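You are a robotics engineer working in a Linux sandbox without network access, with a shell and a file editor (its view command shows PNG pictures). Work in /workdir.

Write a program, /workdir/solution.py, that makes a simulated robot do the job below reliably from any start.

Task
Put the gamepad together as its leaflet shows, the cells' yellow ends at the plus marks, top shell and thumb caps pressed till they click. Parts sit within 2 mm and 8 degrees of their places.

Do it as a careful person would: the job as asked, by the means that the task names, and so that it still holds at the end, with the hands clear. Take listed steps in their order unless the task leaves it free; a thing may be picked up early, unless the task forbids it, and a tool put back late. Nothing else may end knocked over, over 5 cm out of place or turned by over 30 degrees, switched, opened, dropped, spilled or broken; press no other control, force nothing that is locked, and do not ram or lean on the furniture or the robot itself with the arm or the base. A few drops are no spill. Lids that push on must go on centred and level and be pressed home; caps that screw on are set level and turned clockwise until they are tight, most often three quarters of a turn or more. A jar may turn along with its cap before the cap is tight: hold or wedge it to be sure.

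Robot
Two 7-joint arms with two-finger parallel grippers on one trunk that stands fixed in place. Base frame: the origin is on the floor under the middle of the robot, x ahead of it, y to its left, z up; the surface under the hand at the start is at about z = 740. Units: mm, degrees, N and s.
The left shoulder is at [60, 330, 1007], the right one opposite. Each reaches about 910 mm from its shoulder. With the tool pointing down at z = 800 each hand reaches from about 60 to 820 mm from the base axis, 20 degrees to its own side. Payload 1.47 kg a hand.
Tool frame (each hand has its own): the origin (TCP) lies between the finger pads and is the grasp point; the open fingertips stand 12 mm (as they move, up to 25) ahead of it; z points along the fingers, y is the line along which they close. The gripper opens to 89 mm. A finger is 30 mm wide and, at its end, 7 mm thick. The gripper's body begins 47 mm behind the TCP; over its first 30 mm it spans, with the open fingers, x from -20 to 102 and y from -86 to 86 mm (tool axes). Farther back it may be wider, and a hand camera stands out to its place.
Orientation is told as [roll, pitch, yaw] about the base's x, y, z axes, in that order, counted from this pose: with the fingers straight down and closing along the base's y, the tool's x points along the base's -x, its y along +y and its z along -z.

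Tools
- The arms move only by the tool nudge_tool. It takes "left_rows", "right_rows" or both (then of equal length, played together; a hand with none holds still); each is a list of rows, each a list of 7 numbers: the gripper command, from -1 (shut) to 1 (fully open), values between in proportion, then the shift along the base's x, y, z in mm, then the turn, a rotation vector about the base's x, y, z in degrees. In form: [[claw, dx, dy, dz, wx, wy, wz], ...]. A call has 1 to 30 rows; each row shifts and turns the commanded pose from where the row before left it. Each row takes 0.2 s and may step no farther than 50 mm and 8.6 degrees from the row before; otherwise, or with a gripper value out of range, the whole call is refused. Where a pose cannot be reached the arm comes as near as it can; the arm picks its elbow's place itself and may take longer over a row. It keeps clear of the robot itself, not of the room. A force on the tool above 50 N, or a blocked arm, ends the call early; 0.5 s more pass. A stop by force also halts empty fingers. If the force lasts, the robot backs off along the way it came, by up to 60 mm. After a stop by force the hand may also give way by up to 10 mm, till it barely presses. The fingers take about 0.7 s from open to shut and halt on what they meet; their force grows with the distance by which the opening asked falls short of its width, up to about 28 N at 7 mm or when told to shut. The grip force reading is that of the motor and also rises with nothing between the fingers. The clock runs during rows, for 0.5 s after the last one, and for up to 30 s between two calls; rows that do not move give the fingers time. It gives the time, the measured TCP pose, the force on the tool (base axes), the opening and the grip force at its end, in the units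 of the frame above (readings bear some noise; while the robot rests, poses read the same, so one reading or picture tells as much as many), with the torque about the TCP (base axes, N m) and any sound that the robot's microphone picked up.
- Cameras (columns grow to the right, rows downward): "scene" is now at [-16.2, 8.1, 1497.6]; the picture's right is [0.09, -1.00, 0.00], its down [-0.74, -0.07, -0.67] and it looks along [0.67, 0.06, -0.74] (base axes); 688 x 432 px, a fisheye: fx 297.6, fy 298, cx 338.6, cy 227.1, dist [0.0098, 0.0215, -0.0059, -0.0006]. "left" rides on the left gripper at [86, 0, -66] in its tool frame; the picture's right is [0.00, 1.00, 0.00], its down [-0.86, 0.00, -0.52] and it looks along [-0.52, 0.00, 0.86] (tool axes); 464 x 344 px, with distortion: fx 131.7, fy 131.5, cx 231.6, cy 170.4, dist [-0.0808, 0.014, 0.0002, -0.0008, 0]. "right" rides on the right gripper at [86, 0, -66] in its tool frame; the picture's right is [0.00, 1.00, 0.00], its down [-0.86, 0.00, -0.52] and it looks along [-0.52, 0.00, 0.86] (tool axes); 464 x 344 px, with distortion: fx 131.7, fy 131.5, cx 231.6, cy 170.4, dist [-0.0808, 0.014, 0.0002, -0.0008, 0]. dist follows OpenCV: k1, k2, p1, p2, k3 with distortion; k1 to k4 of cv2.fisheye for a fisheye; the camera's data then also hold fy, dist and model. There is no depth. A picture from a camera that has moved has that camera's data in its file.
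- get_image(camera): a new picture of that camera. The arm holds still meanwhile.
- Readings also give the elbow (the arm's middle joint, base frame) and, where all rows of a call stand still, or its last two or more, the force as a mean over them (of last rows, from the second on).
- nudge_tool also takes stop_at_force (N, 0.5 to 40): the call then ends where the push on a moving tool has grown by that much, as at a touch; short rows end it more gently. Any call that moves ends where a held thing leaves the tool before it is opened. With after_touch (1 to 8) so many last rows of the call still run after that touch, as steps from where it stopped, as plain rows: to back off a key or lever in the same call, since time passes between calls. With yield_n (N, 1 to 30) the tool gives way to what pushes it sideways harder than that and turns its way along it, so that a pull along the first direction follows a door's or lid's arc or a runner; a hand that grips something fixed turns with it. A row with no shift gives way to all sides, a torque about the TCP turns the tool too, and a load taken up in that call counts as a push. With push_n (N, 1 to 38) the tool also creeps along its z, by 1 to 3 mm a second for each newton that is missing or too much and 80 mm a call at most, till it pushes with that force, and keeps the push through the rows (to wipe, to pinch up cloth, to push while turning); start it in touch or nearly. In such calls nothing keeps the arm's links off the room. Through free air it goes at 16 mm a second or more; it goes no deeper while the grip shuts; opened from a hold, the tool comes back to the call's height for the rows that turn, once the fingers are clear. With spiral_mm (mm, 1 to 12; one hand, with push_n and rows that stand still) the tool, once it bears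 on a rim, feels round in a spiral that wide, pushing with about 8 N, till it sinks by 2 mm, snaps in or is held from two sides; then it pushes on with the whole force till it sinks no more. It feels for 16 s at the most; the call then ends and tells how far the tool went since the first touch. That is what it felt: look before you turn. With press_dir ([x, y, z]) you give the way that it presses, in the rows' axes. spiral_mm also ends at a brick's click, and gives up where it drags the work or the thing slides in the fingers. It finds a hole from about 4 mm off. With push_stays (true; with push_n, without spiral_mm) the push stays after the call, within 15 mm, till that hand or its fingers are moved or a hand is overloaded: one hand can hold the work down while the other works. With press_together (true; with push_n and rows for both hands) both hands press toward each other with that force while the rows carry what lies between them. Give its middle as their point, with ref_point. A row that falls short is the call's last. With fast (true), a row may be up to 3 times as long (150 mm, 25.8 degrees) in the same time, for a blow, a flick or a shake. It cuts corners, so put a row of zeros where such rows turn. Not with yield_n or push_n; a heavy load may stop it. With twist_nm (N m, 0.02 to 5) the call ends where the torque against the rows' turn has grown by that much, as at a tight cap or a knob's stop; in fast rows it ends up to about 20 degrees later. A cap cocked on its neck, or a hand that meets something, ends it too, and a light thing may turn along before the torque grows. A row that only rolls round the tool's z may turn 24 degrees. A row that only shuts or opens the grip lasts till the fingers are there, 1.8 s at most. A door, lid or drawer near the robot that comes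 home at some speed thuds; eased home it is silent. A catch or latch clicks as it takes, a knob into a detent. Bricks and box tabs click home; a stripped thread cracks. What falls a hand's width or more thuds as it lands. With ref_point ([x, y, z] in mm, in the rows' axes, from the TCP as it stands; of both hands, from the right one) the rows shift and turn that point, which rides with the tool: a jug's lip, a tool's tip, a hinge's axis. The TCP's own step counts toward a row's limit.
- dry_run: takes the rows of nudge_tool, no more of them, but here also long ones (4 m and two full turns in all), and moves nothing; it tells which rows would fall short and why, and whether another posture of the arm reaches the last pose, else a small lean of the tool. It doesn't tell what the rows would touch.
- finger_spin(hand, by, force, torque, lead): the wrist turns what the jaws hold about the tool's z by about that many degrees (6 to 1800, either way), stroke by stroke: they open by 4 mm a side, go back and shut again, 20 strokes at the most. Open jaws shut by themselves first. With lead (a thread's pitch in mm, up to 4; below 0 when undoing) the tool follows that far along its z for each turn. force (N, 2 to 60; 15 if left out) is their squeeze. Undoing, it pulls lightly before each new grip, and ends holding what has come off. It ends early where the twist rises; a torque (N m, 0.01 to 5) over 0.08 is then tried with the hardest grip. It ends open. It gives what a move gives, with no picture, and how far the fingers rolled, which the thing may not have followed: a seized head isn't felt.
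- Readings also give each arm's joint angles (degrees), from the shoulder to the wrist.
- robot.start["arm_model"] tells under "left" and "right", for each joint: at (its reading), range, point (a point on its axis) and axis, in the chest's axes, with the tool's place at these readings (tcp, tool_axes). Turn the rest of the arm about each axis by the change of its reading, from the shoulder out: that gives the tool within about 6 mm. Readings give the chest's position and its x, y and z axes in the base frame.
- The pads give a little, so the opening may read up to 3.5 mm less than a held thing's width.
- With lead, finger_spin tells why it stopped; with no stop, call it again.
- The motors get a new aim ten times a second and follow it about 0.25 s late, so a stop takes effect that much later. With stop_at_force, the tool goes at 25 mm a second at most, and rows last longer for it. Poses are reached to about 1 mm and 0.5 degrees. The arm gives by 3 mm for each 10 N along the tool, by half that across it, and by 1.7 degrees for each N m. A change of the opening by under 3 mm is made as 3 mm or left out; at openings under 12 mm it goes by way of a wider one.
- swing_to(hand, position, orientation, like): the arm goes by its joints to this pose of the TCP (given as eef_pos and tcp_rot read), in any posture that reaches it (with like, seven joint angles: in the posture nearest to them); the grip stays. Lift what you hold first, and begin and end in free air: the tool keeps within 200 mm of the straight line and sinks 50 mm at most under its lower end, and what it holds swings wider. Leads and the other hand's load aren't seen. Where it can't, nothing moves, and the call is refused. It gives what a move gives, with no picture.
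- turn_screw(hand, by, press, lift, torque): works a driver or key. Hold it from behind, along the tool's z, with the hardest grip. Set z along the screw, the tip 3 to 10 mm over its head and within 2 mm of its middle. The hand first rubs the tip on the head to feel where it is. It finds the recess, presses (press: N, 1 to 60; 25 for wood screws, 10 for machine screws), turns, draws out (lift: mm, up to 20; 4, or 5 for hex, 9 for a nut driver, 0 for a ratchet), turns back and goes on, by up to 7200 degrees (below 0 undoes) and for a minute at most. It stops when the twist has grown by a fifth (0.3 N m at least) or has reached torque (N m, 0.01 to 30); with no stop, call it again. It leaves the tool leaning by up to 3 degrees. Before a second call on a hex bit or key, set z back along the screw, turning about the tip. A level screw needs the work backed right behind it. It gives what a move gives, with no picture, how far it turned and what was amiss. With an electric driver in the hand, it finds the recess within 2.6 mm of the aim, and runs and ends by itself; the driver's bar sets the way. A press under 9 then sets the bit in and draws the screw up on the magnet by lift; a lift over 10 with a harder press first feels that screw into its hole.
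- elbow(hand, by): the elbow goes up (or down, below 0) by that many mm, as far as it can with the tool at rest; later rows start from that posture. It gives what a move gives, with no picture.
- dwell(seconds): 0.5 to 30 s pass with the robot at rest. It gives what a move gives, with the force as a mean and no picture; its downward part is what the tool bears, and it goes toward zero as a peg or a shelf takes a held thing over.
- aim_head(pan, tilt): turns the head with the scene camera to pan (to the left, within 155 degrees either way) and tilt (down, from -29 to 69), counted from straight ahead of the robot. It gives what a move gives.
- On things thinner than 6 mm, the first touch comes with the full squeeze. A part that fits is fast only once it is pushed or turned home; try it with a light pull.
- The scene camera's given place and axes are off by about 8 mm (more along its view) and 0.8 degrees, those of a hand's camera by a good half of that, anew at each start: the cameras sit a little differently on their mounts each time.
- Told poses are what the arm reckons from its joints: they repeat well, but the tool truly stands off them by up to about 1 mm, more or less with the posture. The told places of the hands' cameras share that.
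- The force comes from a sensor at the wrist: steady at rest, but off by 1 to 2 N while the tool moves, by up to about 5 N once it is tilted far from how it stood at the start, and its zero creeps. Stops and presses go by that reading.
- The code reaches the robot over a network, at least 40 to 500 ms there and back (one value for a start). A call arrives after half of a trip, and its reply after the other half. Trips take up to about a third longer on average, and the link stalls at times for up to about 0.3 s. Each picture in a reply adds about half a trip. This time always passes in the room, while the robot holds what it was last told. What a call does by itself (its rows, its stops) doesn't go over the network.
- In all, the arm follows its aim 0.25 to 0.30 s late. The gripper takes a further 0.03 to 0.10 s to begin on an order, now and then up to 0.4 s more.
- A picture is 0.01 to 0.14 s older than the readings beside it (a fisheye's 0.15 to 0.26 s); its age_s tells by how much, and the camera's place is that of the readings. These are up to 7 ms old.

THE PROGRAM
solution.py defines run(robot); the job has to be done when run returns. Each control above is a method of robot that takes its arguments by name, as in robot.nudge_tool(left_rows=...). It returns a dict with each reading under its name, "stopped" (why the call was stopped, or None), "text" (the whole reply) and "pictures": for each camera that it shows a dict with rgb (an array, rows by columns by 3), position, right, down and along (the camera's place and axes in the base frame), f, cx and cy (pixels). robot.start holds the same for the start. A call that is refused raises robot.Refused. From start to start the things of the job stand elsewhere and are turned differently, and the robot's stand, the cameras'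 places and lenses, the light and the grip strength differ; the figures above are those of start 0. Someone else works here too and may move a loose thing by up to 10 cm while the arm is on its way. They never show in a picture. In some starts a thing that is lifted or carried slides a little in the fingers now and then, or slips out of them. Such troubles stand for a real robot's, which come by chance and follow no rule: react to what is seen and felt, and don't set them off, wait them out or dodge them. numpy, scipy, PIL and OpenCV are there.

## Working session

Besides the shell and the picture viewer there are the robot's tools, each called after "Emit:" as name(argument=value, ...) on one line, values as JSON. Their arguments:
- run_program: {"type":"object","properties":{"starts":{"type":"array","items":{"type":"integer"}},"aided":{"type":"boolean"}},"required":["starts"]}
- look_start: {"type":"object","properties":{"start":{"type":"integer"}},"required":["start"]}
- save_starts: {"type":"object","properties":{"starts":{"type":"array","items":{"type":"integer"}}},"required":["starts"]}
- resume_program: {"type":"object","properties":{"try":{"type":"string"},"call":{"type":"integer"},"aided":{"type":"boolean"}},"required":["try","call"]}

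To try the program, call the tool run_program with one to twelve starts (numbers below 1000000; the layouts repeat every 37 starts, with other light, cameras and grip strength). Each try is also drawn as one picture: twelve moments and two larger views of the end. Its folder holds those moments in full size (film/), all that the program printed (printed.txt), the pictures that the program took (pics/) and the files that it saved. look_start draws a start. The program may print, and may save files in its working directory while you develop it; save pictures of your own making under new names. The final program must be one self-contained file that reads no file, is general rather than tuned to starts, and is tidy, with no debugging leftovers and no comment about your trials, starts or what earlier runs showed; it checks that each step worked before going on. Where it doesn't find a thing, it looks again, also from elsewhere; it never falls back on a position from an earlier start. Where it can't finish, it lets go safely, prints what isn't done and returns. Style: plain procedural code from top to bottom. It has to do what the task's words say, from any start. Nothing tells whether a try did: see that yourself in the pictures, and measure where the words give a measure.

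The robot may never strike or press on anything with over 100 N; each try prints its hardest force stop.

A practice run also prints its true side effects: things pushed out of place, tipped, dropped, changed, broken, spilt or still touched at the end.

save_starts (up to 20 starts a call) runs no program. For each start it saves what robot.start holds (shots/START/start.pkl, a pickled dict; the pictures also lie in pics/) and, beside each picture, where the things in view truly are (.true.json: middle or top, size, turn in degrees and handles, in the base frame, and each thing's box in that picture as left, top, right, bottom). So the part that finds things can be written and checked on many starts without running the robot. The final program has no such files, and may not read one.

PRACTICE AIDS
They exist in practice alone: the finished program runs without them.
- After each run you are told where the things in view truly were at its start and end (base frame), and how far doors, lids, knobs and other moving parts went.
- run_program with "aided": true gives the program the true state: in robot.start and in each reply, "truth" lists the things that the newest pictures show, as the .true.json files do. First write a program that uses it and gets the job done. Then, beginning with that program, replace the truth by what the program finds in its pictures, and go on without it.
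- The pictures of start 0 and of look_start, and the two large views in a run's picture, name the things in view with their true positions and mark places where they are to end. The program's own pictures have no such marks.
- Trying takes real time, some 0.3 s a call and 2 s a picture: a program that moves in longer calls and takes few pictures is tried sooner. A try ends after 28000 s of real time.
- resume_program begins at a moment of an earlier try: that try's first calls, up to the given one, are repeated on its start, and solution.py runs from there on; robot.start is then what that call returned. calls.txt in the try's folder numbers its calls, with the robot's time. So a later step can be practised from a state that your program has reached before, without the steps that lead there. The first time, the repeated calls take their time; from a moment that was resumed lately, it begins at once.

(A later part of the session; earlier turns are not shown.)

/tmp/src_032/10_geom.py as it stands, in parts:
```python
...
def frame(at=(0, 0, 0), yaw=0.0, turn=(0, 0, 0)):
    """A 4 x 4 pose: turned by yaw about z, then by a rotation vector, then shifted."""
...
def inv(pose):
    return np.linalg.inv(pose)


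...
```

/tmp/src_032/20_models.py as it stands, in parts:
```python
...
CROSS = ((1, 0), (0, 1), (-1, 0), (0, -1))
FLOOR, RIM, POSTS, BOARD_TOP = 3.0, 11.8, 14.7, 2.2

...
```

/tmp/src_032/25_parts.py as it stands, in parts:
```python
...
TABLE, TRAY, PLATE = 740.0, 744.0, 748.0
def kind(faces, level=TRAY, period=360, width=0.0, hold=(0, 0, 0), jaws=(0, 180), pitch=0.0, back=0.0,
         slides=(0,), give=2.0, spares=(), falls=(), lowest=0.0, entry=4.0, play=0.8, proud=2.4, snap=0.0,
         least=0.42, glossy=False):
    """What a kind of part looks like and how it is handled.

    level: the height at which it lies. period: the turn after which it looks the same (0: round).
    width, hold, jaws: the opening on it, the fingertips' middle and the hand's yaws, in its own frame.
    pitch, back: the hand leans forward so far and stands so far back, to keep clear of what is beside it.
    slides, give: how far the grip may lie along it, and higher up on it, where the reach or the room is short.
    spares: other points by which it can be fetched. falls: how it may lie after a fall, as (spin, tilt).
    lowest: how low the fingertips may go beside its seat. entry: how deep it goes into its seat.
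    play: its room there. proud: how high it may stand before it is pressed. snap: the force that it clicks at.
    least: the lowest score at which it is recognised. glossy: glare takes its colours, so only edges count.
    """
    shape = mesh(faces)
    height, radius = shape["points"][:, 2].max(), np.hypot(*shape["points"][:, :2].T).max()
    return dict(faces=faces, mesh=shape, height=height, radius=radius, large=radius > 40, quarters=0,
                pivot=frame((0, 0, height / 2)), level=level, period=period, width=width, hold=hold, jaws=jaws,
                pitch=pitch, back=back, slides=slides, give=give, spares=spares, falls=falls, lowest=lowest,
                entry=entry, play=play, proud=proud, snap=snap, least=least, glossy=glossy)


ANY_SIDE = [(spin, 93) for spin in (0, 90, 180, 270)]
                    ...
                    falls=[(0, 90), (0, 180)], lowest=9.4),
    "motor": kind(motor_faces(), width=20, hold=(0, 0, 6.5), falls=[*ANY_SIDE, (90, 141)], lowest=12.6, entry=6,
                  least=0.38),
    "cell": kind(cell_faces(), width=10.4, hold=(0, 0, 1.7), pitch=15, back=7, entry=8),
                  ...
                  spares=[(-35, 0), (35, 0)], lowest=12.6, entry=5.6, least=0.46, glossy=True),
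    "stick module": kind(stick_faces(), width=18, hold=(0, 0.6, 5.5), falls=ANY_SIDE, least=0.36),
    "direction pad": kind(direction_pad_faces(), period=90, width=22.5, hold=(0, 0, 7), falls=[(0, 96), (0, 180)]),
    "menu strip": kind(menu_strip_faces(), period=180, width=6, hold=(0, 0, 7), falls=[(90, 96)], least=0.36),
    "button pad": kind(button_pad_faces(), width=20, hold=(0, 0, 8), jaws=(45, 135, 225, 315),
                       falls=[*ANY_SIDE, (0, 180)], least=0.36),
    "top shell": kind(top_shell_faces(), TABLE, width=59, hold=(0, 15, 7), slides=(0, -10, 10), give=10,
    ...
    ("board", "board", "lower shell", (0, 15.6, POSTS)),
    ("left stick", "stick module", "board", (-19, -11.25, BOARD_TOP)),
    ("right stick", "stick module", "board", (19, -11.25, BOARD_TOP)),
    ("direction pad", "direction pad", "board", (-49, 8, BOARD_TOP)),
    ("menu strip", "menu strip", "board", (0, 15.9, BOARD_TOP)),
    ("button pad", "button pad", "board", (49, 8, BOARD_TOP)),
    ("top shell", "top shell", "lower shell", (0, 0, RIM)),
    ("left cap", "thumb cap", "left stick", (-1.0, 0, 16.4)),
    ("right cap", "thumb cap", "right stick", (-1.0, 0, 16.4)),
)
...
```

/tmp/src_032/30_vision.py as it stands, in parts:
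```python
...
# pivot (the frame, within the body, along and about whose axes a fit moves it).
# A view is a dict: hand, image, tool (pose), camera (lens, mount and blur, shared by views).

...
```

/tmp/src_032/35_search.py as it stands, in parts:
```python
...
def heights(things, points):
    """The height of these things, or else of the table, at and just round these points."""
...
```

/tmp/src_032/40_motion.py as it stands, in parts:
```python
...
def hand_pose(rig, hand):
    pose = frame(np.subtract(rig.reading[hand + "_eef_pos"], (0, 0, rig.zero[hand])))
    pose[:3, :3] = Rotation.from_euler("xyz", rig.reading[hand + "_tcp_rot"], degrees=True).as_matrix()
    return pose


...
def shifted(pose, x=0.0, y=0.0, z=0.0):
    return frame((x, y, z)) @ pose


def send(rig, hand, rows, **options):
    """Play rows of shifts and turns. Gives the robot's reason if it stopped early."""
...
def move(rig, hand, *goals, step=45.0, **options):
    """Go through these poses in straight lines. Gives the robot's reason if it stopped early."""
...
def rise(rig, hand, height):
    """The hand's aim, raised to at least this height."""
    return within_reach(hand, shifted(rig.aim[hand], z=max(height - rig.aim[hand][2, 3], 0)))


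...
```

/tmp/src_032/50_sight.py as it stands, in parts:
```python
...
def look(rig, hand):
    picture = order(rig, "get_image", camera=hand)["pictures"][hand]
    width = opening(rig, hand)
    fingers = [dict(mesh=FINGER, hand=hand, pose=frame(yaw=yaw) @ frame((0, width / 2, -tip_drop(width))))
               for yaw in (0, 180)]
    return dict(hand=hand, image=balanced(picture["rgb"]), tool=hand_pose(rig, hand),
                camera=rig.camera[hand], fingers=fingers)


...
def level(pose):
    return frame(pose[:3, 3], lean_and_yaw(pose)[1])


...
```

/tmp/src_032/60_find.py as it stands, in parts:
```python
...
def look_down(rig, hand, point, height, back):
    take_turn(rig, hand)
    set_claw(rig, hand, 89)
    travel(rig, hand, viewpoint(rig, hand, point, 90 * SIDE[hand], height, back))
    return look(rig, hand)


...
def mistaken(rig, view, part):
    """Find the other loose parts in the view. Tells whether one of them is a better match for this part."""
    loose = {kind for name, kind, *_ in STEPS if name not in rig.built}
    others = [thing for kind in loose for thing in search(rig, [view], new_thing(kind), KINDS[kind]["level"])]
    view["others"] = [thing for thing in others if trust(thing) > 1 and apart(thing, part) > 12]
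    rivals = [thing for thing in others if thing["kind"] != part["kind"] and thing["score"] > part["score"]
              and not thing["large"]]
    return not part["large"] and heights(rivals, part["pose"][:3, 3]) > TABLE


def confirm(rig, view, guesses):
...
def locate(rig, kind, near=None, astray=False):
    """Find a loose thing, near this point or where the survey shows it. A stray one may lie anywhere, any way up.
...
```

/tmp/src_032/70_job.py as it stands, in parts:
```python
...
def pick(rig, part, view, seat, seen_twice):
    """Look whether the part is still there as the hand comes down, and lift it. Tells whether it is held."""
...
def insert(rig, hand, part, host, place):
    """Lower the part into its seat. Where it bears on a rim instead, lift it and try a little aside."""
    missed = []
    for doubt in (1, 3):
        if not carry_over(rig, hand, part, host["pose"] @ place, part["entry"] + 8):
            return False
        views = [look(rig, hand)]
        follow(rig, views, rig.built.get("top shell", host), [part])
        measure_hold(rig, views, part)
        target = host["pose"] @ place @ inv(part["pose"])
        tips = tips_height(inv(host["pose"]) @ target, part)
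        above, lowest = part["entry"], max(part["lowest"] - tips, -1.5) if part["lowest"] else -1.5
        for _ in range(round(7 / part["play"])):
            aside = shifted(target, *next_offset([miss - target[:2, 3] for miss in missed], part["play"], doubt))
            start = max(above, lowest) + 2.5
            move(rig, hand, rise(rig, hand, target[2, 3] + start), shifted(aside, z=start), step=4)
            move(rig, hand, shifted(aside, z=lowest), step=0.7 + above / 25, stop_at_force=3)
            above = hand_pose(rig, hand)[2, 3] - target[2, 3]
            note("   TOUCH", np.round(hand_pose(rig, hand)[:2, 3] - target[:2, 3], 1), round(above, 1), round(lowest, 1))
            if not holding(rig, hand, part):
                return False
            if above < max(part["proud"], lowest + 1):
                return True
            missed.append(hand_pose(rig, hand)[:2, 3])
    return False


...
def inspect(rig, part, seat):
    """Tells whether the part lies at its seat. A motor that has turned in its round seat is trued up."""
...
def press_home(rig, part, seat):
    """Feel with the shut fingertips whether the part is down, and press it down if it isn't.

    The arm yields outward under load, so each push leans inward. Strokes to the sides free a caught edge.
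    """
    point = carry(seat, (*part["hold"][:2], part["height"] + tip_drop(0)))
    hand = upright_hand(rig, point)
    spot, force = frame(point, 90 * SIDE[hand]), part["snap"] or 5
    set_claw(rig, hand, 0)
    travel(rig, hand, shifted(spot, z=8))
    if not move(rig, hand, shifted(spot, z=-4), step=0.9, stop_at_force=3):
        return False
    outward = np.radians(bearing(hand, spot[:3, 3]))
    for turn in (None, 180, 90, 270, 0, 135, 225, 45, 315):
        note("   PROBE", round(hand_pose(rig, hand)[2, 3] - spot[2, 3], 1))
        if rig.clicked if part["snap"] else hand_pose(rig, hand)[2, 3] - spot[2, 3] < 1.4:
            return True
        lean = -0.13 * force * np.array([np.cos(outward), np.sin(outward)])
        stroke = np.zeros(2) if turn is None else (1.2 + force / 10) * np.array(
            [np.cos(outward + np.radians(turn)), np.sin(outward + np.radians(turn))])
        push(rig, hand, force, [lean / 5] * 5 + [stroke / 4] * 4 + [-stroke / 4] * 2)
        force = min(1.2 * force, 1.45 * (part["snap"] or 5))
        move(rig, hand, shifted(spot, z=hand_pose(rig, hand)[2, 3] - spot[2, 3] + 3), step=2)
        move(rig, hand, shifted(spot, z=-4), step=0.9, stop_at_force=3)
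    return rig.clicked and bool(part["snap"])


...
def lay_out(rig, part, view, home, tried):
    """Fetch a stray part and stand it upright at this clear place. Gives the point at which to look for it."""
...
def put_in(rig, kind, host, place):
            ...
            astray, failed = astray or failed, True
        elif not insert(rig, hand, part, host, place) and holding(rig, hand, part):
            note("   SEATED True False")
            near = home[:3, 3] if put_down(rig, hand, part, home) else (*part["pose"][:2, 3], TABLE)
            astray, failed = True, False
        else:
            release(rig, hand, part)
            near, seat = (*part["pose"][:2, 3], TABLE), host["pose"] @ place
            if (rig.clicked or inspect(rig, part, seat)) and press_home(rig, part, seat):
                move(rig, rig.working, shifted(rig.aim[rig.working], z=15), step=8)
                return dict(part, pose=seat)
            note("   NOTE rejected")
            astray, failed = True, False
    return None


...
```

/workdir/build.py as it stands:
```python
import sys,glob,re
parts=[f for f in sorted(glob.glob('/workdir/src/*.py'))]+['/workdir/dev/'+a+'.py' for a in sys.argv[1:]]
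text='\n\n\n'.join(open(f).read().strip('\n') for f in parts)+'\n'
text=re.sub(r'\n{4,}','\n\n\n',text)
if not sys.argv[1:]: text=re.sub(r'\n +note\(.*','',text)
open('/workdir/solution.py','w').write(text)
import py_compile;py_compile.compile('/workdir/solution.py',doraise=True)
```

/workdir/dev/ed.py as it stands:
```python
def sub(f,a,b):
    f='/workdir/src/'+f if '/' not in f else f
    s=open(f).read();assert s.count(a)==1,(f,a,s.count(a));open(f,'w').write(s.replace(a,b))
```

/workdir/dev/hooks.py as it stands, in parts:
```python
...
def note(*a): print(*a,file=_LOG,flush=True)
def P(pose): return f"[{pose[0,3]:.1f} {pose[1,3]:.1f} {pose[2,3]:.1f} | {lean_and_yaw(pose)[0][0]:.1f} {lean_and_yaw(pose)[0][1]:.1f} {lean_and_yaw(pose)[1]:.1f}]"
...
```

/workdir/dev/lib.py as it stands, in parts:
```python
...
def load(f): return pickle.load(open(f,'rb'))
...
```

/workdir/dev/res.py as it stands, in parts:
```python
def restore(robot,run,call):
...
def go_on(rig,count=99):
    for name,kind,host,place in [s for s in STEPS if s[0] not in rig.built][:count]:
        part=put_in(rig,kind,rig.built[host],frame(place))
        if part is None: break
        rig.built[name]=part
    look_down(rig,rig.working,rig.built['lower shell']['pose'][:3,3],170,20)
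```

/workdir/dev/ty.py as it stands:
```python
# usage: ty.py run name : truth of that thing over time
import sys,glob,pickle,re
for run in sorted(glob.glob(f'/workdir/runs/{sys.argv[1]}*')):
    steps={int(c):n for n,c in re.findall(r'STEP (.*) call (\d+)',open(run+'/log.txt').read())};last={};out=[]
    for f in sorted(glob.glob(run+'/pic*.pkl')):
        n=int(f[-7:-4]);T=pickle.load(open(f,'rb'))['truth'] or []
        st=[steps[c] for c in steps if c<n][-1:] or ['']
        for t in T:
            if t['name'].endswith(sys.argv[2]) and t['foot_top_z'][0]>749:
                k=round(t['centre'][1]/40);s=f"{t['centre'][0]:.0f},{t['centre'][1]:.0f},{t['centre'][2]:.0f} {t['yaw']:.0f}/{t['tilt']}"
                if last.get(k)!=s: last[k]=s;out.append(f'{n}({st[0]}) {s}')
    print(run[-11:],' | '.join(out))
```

```bash
cd /workdir && export OMP_NUM_THREADS=1 OPENBLAS_NUM_THREADS=1 && python3 - <<'E'
exec(open('dev/ed.py').read())
sub('20_models.py','3.0, 11.8, 14.7, 2.2','3.0, 11.8, 14.3, 2.2')
sub('25_parts.py','''entry=4.0, play=0.8, proud=2.4, snap=0.0,
         least=0.42, glossy=False):''','''entry=4.0, beyond=0.4, play=0.8, proud=2.4,
         snap=0.0, least=0.42, glossy=False):''')
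sub('25_parts.py','''    play: its room there.''','''    beyond: how far past its seat it is aimed, as its shadow makes the seat look nearer to the camera.
    play: its room there.''')
sub('25_parts.py','entry=entry, play=play,','entry=entry, beyond=beyond, play=play,')
sub('25_parts.py','''lowest=12.6, entry=6,
                  least=0.38)''','''lowest=12.6, entry=6,
                  beyond=0, least=0.38)''')
sub('25_parts.py','falls=ANY_SIDE, least=0.36)','falls=ANY_SIDE, beyond=1, least=0.36)')
sub('25_parts.py','''falls=[(0, 96), (0, 180)]),''','''falls=[(0, 96), (0, 180)],
                          beyond=1.2),''')
sub('25_parts.py','''falls=[(90, 96)], least=0.36)''','''falls=[(90, 96)], beyond=1,
                       least=0.36)''')
sub('25_parts.py','''(0, 180)], least=0.36)''','''(0, 180)], beyond=0.8, least=0.36)''')
sub('25_parts.py','(-19, -11.25, BOARD_TOP)','(-19, -11.6, BOARD_TOP)')
sub('25_parts.py','(19, -11.25, BOARD_TOP)','(19, -11.6, BOARD_TOP)')
sub('25_parts.py','(-49, 8, BOARD_TOP)','(-49, 7.8, BOARD_TOP)')
sub('25_parts.py','(0, 15.9, BOARD_TOP)','(0, 15.4, BOARD_TOP)')
sub('25_parts.py','(49, 8, BOARD_TOP)','(49, 7.9, BOARD_TOP)')
sub('25_parts.py','"left stick", (-1.0, 0, 16.4)','"left stick", (-1.0, 0, 16.8)')
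sub('25_parts.py','"right stick", (-1.0, 0, 16.4)','"right stick", (-1.0, 0, 16.8)')
sub('70_job.py','''        target = host["pose"] @ place @ inv(part["pose"])
''','''        target = host["pose"] @ place @ inv(part["pose"])
        target = shifted(target, *part["beyond"] * level(target)[:2, 0])
''')
sub('50_sight.py','''camera=rig.camera[hand], fingers=fingers)''','''camera=rig.camera[hand], fingers=fingers, others=[])''')
sub('70_job.py','''            if (rig.clicked or inspect(rig, part, seat)) and press_home(rig, part, seat):
                move(rig, rig.working, shifted(rig.aim[rig.working], z=15), step=8)
                return dict(part, pose=seat)
            note("   NOTE rejected")
''','''            if rig.clicked or inspect(rig, part, seat):
                if press_home(rig, part, seat):
                    move(rig, rig.working, shifted(rig.aim[rig.working], z=15), step=8)
                    return dict(part, pose=seat)
                near = lay_out(rig, part, look_down(rig, hand, seat[:3, 3], 150, 12), home, tried)
            note("   NOTE rejected")
''')
E
grep -n "A view is a dict" src/30_vision.py; sed -i 's/^# A view is a dict: hand, image, tool (pose), camera (lens, mount and blur, shared by views)\./# A view is a dict: hand, image, tool (pose), camera (lens, mount and blur, shared by views),\n# fingers (as bodies) and others (loose parts that have been recognised in it)./' src/30_vision.py
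cat > dev/mx.py <<'E'
_order3=order;_W=[0,None]
def order(rig,control,**k):
    r=_order3(rig,control,**k)
    if _W[0] and control=='nudge_tool':
        T=rig.robot.get_image(camera='scene').get('truth') or []
        s=str([(t['name'][:5],*[int(x) for x in t['centre']],int(t['yaw']),t['tilt']) for t in T if t['name'] in('rumble motor','top shell','lower shell')])
        if s!=_W[1]: note('   MX',s)
        _W[1]=s
    return r
_insert3=insert
def insert(*a):
    _W[0]=1;return _insert3(*a)
def run(robot):
    rig=restore(robot,'032_start22',269);go_on(rig,1)
E
python3 build.py hooks res mx
```

```text
4:# A view is a dict: hand, image, tool (pose), camera (lens, mount and blur, shared by views).
```

Emit:
resume_program(try="032_start22", call=269, aided=true)

```text
start 22: the program ran to its end; ended at 566 s after 37 calls; force stops 0; side effects: none; picture: runs/033_start22/film.png
truly, at the start (base frame, mm): rumble motor middle [633.0, 212.0, 754.0], turned -74.0 degrees; battery cell middle [575.0, 168.0, 749.0], turned -74.0 degrees; rumble motor middle [647.0, 162.0, 754.0], turned -74.0 degrees; battery cell middle [536.0, 157.0, 749.0], turned -74.0 degrees; speaker middle [608.0, 177.0, 749.0], turned -74.0 degrees; gamepad board middle [760.0, 152.0, 755.0], turned -88.0 degrees; plug-in stick module middle [673.0, -173.0, 756.0], turned -89.0 degrees; plug-in stick module middle [674.0, -227.0, 756.0], turned -89.0 degrees; direction pad middle [551.0, -175.0, 754.0], turned -89.0 degrees; button pad middle [552.0, -229.0, 755.0], turned -89.0 degrees; menu key strip middle [611.0, -201.0, 754.0], turned -89.0 degrees; top shell middle [765.0, -36.0, 751.0], turned -83.0 degrees; green plug middle [541.0, -325.0, 746.0], turned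 -180.0 degrees; yellow plug middle [584.0, -325.0, 746.0], turned -180.0 degrees; keys tray middle [645.0, -200.0, 744.0], turned -89.0 degrees; red plug middle [627.0, -325.0, 746.0], turned -180.0 degrees
truly, at the end (base frame, mm): rumble motor middle [555.0, -76.0, 761.0], turned -91.0 degrees; battery cell middle [606.0, 8.0, 756.0], turned -90.0 degrees; rumble motor middle [554.0, 38.0, 761.0], turned -91.0 degrees; battery cell middle [606.0, -46.0, 756.0], turned -90.0 degrees; gamepad board middle [596.0, -19.0, 766.0], turned -90.0 degrees; plug-in stick module middle [585.0, 0.0, 776.0], turned -89.0 degrees; plug-in stick module middle [585.0, -38.0, 776.0], turned -89.0 degrees; direction pad middle [604.0, 30.0, 775.0], turned 1.0 degrees; button pad middle [605.0, -68.0, 775.0], turned -88.0 degrees; menu key strip middle [613.0, -19.0, 774.0], turned -89.0 degrees; top shell middle [581.0, -19.0, 771.0], turned -90.0 degrees; red thumb cap middle [737.0, -172.0, 751.0], turned -89.0 degrees; lower shell middle [581.0, -19.0, 758.0], turned -90.0 degrees; keys tray middle [645.0, -200.0, 744.0], turned -89.0 degrees; yellow plug middle [584.0, -325.0, 746.0], turned -180.0 degrees; green plug middle [541.0, -325.0, 746.0], turned -180.0 degrees
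```

```bash
cd /workdir && cut -c1-200 runs/033_start22/log.txt | sed -n 9,40p
```

```text
   MX [('rumbl', 555, -77, 761, -91, 0), ('rumbl', 554, 38, 761, -91, 0), ('top s', 579, -20, 805, -89, 1), ('lower', 581, -19, 758, -90, 0)]
   fit002 [0.73] lower shell [580.7 -19.3 748.0 | 0.0 0.0 -90.3] d[0.0, -0.7, 0.0, -0.0, 0.0, -1.1]
   fit003 [0.66] top shell held [2.5 17.4 -26.2 | 14.8 -2.9 179.6] d[1.3, 0.3, 1.1, 0.9, -2.4, -0.9]
      JUDGE 0.76
   fit004 [0.66] top shell held [2.3 17.4 -26.8 | 14.8 -2.4 179.5] d[1.2, 0.3, 0.6, 0.9, -1.9, -0.8]
   MX [('rumbl', 555, -77, 761, -91, 0), ('rumbl', 554, 38, 761, -91, 0), ('top s', 579, -21, 799, -90, 2), ('lower', 581, -19, 758, -90, 0)]
  c281 [591.2 -19.8 793.5 | -2.2 -14.7 90.3] F[-0.4, 0.4, 0.9] w61.6 {'stop_at_force': 3} stopped in row 18 (right hand): touch
   MX [('rumbl', 555, -77, 761, -91, 0), ('rumbl', 555, 38, 761, -91, 0), ('top s', 581, -20, 774, -90, 2), ('lower', 581, -20, 758, -90, 0)]
   TOUCH [0.5 0.2] 3.3 -1.5
  c282 [590.1 -20.7 793.5 | -2.2 -14.7 90.3] F[-0.2, 0.3, 0.6] w66.4  
   MX [('rumbl', 555, -77, 761, -91, 0), ('rumbl', 555, 38, 761, -91, 0), ('top s', 580, -20, 772, -90, 0), ('lower', 581, -20, 758, -90, 0)]
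   fit005 [0.73] top shell [581.9 -20.6 759.8 | 0.0 0.0 -89.6] d[1.2, 1.2, -0.0, 0.0, 0.0, 0.8]
      JUDGE 1.53
  c287 [596.2 -20.0 807.9 | 0.4 -0.1 -90.3] F[-0.2, 0.3, 1.6] w0.0 {'stop_at_force': 3} stopped in row 11 (right hand): touch
   MX [('rumbl', 555, -77, 761, -91, 0), ('rumbl', 555, 38, 761, -91, 0), ('top s', 581, -20, 772, -90, 0), ('lower', 581, -20, 758, -90, 0)]
   PROBE 1.8
  c288 [596.2 -19.7 806.0 | 0.3 -0.8 -90.4] F[-6.5, -4.0, 22.6] w0.0 {'push_n': 22} heard: snap 
   MX [('rumbl', 555, -77, 761, -91, 0), ('rumbl', 555, 38, 761, -91, 0), ('top s', 581, -20, 771, -90, 0), ('lower', 581, -20, 758, -90, 0)]
   MX [('rumbl', 555, -77, 761, -91, 0), ('rumbl', 555, 38, 761, -91, 0), ('top s', 581, -19, 771, -90, 0), ('lower', 581, -19, 758, -90, 0)]
  c290 [597.5 -18.9 806.4 | -0.1 0.3 -89.7] F[-1.6, 0.0, 2.6] w0.0 {'stop_at_force': 3} stopped in row 5 (right hand): touch
   MX [('rumbl', 555, -76, 761, -91, 0), ('rumbl', 554, 38, 761, -91, 0), ('top s', 581, -19, 771, -90, 0), ('lower', 581, -19, 758, -90, 0)]
   PROBE 0.3
```

```bash
cd /workdir && cat > dev/mx.py <<'E'
def run(robot):
    rig=restore(robot,'032_start22',269)
    part,view=locate(rig,'top shell');seat=rig.built['lower shell']['pose']@frame((0,0,RIM))
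    pick(rig,part,view,seat,False)
    move(rig,'right',shifted(rig.aim['right'],z=100));move(rig,'right',frame((520,-120,930),90))
    for i in range(2): send(rig,'right',[[0,0,0,5.2,0,0]]*12)
    note(P(hand_pose(rig,'right')))
    for p,y in (((440,20,1030),180),((480,40,990),180),((520,80,1040),90)):
        move(rig,'left',rise(rig,'left',1040));move(rig,'left',frame(p,y));look(rig,'left')
E
python3 build.py hooks res mx
```

```text
(no output)
```

Emit:
resume_program(try="032_start22", call=269, aided=true)

```text
start 22: the program ran to its end; ended at 553 s after 21 calls; force stops 0; side effects: gp top is still touched; wr green lead a is still touched; picture: runs/034_start22/film.png
truly, at the start (base frame, mm): rumble motor middle [633.0, 212.0, 754.0], turned -74.0 degrees; battery cell middle [575.0, 168.0, 749.0], turned -74.0 degrees; rumble motor middle [647.0, 162.0, 754.0], turned -74.0 degrees; battery cell middle [536.0, 157.0, 749.0], turned -74.0 degrees; speaker middle [608.0, 177.0, 749.0], turned -74.0 degrees; gamepad board middle [760.0, 152.0, 755.0], turned -88.0 degrees; plug-in stick module middle [673.0, -173.0, 756.0], turned -89.0 degrees; plug-in stick module middle [674.0, -227.0, 756.0], turned -89.0 degrees; direction pad middle [551.0, -175.0, 754.0], turned -89.0 degrees; button pad middle [552.0, -229.0, 755.0], turned -89.0 degrees; menu key strip middle [611.0, -201.0, 754.0], turned -89.0 degrees; top shell middle [765.0, -36.0, 751.0], turned -83.0 degrees; green plug middle [541.0, -325.0, 746.0], turned -180.0 degrees; yellow plug middle [584.0, -325.0, 746.0], turned -180.0 degrees; keys tray middle [645.0, -200.0, 744.0], turned -89.0 degrees; red plug middle [627.0, -325.0, 746.0], turned -180.0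 degrees
truly, at the end (base frame, mm): rumble motor middle [555.0, -77.0, 761.0], turned -91.0 degrees; rumble motor middle [554.0, 38.0, 761.0], turned -91.0 degrees; gamepad board middle [596.0, -19.0, 766.0], turned -90.0 degrees; plug-in stick module middle [585.0, 0.0, 776.0], turned -89.0 degrees; plug-in stick module middle [586.0, -38.0, 776.0], turned -89.0 degrees; direction pad middle [604.0, 30.0, 775.0], turned 1.0 degrees; button pad middle [605.0, -68.0, 775.0], turned -88.0 degrees; menu key strip middle [613.0, -19.0, 774.0], turned -89.0 degrees; top shell middle [506.0, -107.0, 941.0], turned 90.0 degrees; red thumb cap middle [737.0, -172.0, 751.0], turned -89.0 degrees; lower shell middle [581.0, -19.0, 758.0], turned -90.0 degrees; keys tray middle [645.0, -200.0, 744.0], turned -89.0 degrees; inner parts tray middle [586.0, 171.0, 744.0], turned -74.0 degrees; board rest middle [759.0, 152.0, 746.0], turned -88.0 degrees; leaflet middle [934.0, -20.0, 873.0], turned -90.0 degrees; stick jig middle [788.0, -432.0, 785.0], turned -90.0 degrees
```

```bash
cd /workdir && tail -3 runs/034_start22/log.txt | cut -c1-200; python3 - <<'E'
import pickle,glob,cv2,numpy as np
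ims=[pickle.load(open(f,'rb'))['pic']['rgb'][...,::-1] for f in sorted(glob.glob('runs/034_start22/pic*.pkl'))[-3:]]
cv2.imwrite('dev/a.png',np.hstack(ims))
E
```

```text
  c275 [775.1 -35.1 769.7 | 1.5 -13.9 97.2] F[-0.1, 0.2, 0.7] w73.6 {'stop_at_force': 5} 
  c276 [775.4 -35.3 770.9 | 1.5 -13.9 97.2] F[0.6, 0.8, 3.0] w58.8  
[521.1 -121.4 931.2 | 125.0 0.6 90.8]
```

View /workdir/dev/a.png

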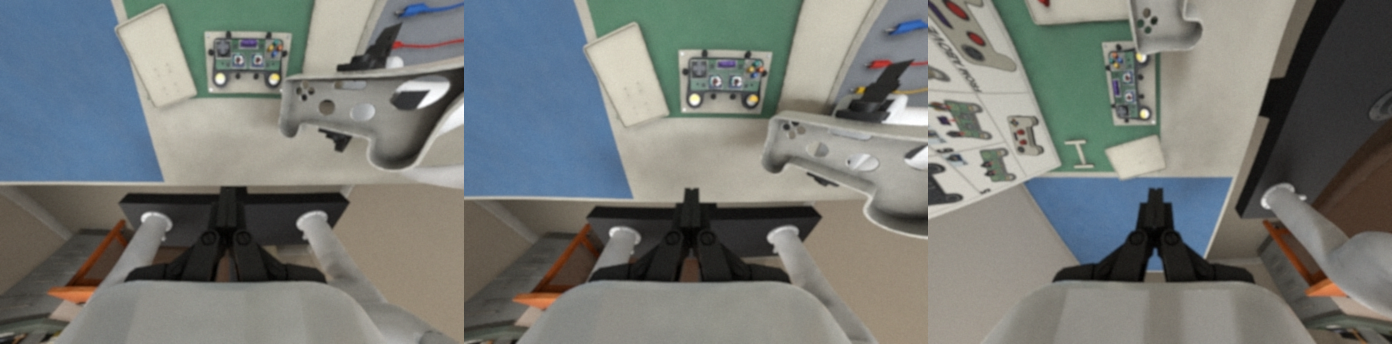

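```bash
cd /workdir && sed -n 298,312p runs/032_start22/calls.txt | cut -c1-160; grep -E "^  c(29[89]|30[0-9]|31[01])" runs/032_start22/log.txt | cut -c1-130
```

```text
298 567.4 s nudge_tool
299 567.5 s get_image
300 570.0 s nudge_tool
301 574.0 s nudge_tool
302 575.3 s nudge_tool
303 576.8 s nudge_tool
304 578.1 s nudge_tool
305 579.7 s nudge_tool
306 581.0 s nudge_tool
307 582.9 s nudge_tool
308 584.3 s nudge_tool
309 586.8 s nudge_tool
310 588.2 s nudge_tool
311 589.7 s nudge_tool
312 591.4 s nudge_tool
  c301 [592.2 -21.7 793.2 | -0.6 -13.8 90.6] F[-0.6, 0.4, 1.3] w61.2 {'stop_at_force': 3} stopped in row 17 (right hand): touch
  c303 [590.6 -21.8 794.2 | -0.3 -13.6 90.8] F[1.4, 2.5, -0.4] w61.2 {'stop_at_force': 3} stopped in row 5 (right hand): touch
  c305 [591.2 -24.1 796.6 | -0.3 -13.6 90.6] F[0.2, 0.2, 1.6] w61.2 {'stop_at_force': 3} stopped in row 5 (right hand): touch
  c307 [589.9 -22.9 795.5 | -0.3 -13.6 90.7] F[0.0, 0.6, 1.7] w61.2 {'stop_at_force': 3} stopped in row 7 (right hand): touch
  c309 [591.6 -22.0 792.7 | 0.0 -13.8 90.6] F[0.0, 1.3, 1.2] w61.2 {'stop_at_force': 3} stopped in row 10 (right hand): touch
  c310 [591.8 -23.0 792.6 | -0.4 -13.7 90.7] F[0.2, 0.6, 0.3] w65.9  
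```

```bash
cd /workdir && python3 dev/ty.py 032_start27 "shell" | cut -c1-400; python3 - <<'E'
import pickle
for n in (351,357,388,416):
    import os
    f=f'/workdir/runs/032_start27/pic{n}.pkl'
    if os.path.exists(f): print(n,[(t['name'][:6],*[int(x) for x in t['centre']],int(t['yaw']),t['tilt'],t['foot_top_z']) for t in pickle.load(open(f,'rb'))['truth'] if t['foot_top_z'][0]>747 and 'cell' not in t['name']])
E
awk '/STEP top shell/{f=1} /NOTE rej/{if(f)exit} f' runs/032_start27/log.txt | grep -v "JUDGE\|SEARCH" | cut -c1-140 | grep -v "touch$" | sed -n 2,30p
```

```text
032_start27 351(top shell) 531,-69,805 -89/0 | 357(top shell) 531,-69,773 -88/1 | 388(top shell) 530,-70,773 -89/1 | 410(top shell) 531,-70,806 -89/0 | 416(top shell) 531,-69,772 -90/0 | 424(left cap) 531,-69,771 -90/0
351 [('rumble', 505, -127, 761, -87, 0, [751.0, 771.0]), ('rumble', 503, -12, 761, -89, 0, [751.0, 771.0]), ('gamepa', 546, -70, 766, -89, 0, [762.0, 769.0]), ('plug-i', 535, -50, 776, -89, 0, [764.0, 788.0]), ('plug-i', 535, -88, 776, -89, 0, [764.0, 788.0]), ('direct', 553, -20, 775, 1, 0, [764.0, 785.0]), ('button', 555, -118, 775, -90, 0, [764.0, 785.0]), ('menu k', 562, -69, 774, -89, 0, [764.0, 784.0]), ('top sh', 531, -69, 805, -89, 0, [793.0, 816.0]), ('lower ', 530, -70, 758, -89, 0, [748.0, 768.0])]
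357 [('rumble', 504, -126, 761, -83, 0, [751.0, 771.0]), ('rumble', 504, -11, 761, -89, 0, [751.0, 771.0]), ('gamepa', 546, -69, 766, -89, 0, [762.0, 769.0]), ('plug-i', 535, -49, 776, -89, 0, [764.0, 788.0]), ('plug-i', 535, -87, 776, -89, 0, [764.0, 788.0]), ('direct', 554, -19, 775, 0, 0, [764.0, 785.0]), ('button', 555, -118, 775, -88, 0, [764.0, 785.0]), ('menu k', 562, -68, 774, -90, 0, [764.0, 784.0]), ('top sh', 531, -69, 773, -88, 1, [761.0, 785.0]), ('lower ', 531, -69, 758, -90, 0, [748.0, 768.0])]
388 [('rumble', 503, -126, 761, -83, 0, [751.0, 771.0]), ('rumble', 504, -11, 761, -89, 0, [751.0, 771.0]), ('gamepa', 545, -70, 766, -90, 0, [762.0, 769.0]), ('plug-i', 534, -50, 776, -90, 0, [764.0, 788.0]), ('plug-i', 534, -88, 776, -90, 0, [764.0, 788.0]), ('direct', 553, -20, 775, 0, 0, [764.0, 785.0]), ('button', 554, -118, 775, -89, 0, [764.0, 785.0]), ('menu k', 562, -69, 774, -90, 0, [764.0, 784.0]), ('top sh', 530, -70, 773, -89, 1, [761.0, 785.0]), ('lower ', 530, -69, 758, -90, 0, [748.0, 768.0])]
416 [('rumble', 504, -126, 761, -82, 0, [751.0, 771.0]), ('rumble', 504, -11, 761, -89, 0, [751.0, 771.0]), ('gamepa', 546, -69, 766, -90, 0, [762.0, 769.0]), ('plug-i', 535, -49, 776, -90, 0, [764.0, 788.0]), ('plug-i', 535, -88, 776, -90, 0, [764.0, 788.0]), ('direct', 554, -19, 775, 0, 0, [764.0, 785.0]), ('button', 555, -117, 775, -90, 0, [764.0, 785.0]), ('menu k', 562, -68, 774, -90, 0, [764.0, 784.0]), ('top sh', 531, -69, 772, -90, 0, [761.0, 784.0]), ('lower ', 531, -69, 758, -90, 0, [748.0, 768.0])]
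   fit072 [0.92 0.88] top shell [690.2 -75.2 740.0 | 0.0 0.0 130.8] d[0.1, 0.2, -0.0, 0.0, 0.0, -0.0]
  c346 [677.9 -85.1 787.1 | -0.1 -0.1 130.9] F[0.2, -0.5, 0.1] w74.1 {'stop_at_force': 5} 
  c347 [677.8 -85.7 768.3 | -0.1 -0.1 130.9] F[0.3, -0.3, 0.4] w74.1 {'stop_at_force': 5} 
  c348 [678.0 -85.8 769.0 | 0.0 0.0 130.9] F[0.5, -0.2, 1.8] w56.4  
   fit073 [0.79] lower shell [531.0 -70.9 748.0 | -0.0 0.0 -88.9] d[0.9, -0.4, 0.0, -0.0, -0.0, -0.1]
   fit074 [0.7] top shell held [0.6 -15.0 -30.2 | 0.5 -1.3 -0.7] d[0.5, -0.1, -1.1, 0.5, -1.3, -0.6]
   fit075 [0.7] top shell held [0.5 -14.9 -30.2 | 0.6 -1.2 -0.7] d[0.4, -0.0, -1.1, 0.6, -1.2, -0.6]
   TOUCH [0.3 0.4] 1.2 -1.5
  c354 [546.5 -70.1 791.1 | 0.9 0.4 -88.0] F[-0.1, -0.5, 0.3] w64.5  
   fit076 [0.72] top shell [532.0 -69.9 759.8 | 0.0 0.0 -87.9] d[-1.0, 1.0, -0.0, 0.0, 0.0, 1.0]
   PROBE 2.5
  c360 [547.4 -70.3 807.3 | 0.3 -0.6 -89.8] F[-3.3, -3.5, 21.9] w0.0 {'push_n': 22} 
   PROBE 2.2
  c363 [549.3 -69.5 807.1 | -0.0 -0.7 -90.3] F[-4.6, -3.2, 27.5] w0.0 {'push_n': 26.4} 
   PROBE 2.3
  c366 [550.5 -68.5 807.3 | 0.0 -1.2 -90.0] F[-6.9, -7.2, 30.8] w0.0 {'push_n': 31.679999999999996} 
   PROBE 2.2
  c369 [550.9 -68.7 807.2 | 0.5 -1.5 -89.9] F[-9.1, -3.2, 31.6] w0.0 {'push_n': 31.9} 
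   PROBE 2.2
  c372 [552.0 -68.2 807.0 | 0.4 -1.2 -89.9] F[-9.8, -5.9, 29.1] w0.0 {'push_n': 31.9} 
   PROBE 2.1
  c375 [551.7 -68.2 807.1 | 0.5 -1.8 -89.9] F[-5.5, -5.9, 32.4] w0.0 {'push_n': 31.9} 
   PROBE 2.2
  c378 [552.2 -68.3 806.9 | 0.7 -1.8 -90.0] F[-7.9, -2.7, 32.5] w0.0 {'push_n': 31.9} 
   PROBE 2.1
  c381 [552.9 -67.9 807.2 | 0.4 -1.9 -90.0] F[-8.9, -7.3, 30.3] w0.0 {'push_n': 31.9} 
   PROBE 2.0
  c384 [553.3 -67.9 807.0 | 0.5 -1.4 -90.0] F[-11.7, -4.7, 31.1] w0.0 {'push_n': 31.9} 
```

```bash
cd /workdir && python3 - <<'E'
import glob,re,os,collections
C=collections.defaultdict(list)
for run in sorted(glob.glob('runs/0[123]*')):
    if not os.path.exists(run+'/log.txt'): continue
    for blk in open(run+'/log.txt').read().split('STEP ')[1:]:
        name=blk.split(' call')[0].replace('left ','').replace('right ','')
        for seg in re.split('NOTE rej',blk):
            p=re.findall(r'PROBE (\S+)',seg)
            if len(p)>(2 if name in('cap','top shell') else 1): C[name].append((run[5:8],len(p),p[0],p[-1]))
for k,v in C.items(): print(k,' '.join(f'{r}:{n}({a}>{b})' for r,n,a,b in v))
E
```

```text
board 020:10(3.0>0.6)
top shell 020:11(2.8>0.8) 026:4(1.9>0.6) 029:9(1.9>1.5) 029:9(1.9>1.8) 032:3(2.0>0.4) 032:9(2.5>2.0)
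direction pad 032:9(2.6>2.3) 032:9(2.7>2.4) 032:9(2.4>2.2) 032:9(2.4>2.2) 032:9(2.2>2.7) 032:9(2.4>2.3)
```

```bash
cd /workdir && export OMP_NUM_THREADS=1 OPENBLAS_NUM_THREADS=1 && python3 - <<'E'
exec(open('dev/ed.py').read())
sub('70_job.py','(None, 180, 90, 270, 0, 135, 225, 45, 315)','(None, 180, 90, 270, 0)')
sub('60_find.py','''    rivals = [thing for thing in others if thing["kind"] != part["kind"] and thing["score"] > part["score"]
              and not thing["large"]]
    return not part["large"] and heights(rivals, part["pose"][:3, 3]) > TABLE
''','''    rivals = [thing for thing in others if thing["kind"] != part["kind"] and thing["score"] > part["score"]
              and not thing["large"]]
    covers, point = [thing for thing in view["others"] if thing["large"]], part["pose"][:3, 3]
    return not part["large"] and (heights(rivals, point) > TABLE or heights(covers, point) > point[2] + 7)
''')
sub('60_find.py','Tells whether one of them is a better match for this part.','Tells whether this part is in truth a piece of one of them.')
E
python3 build.py hooks && rm -rf /tmp/src_035 && cp -r src /tmp/src_035
```

```text
(no output)
```

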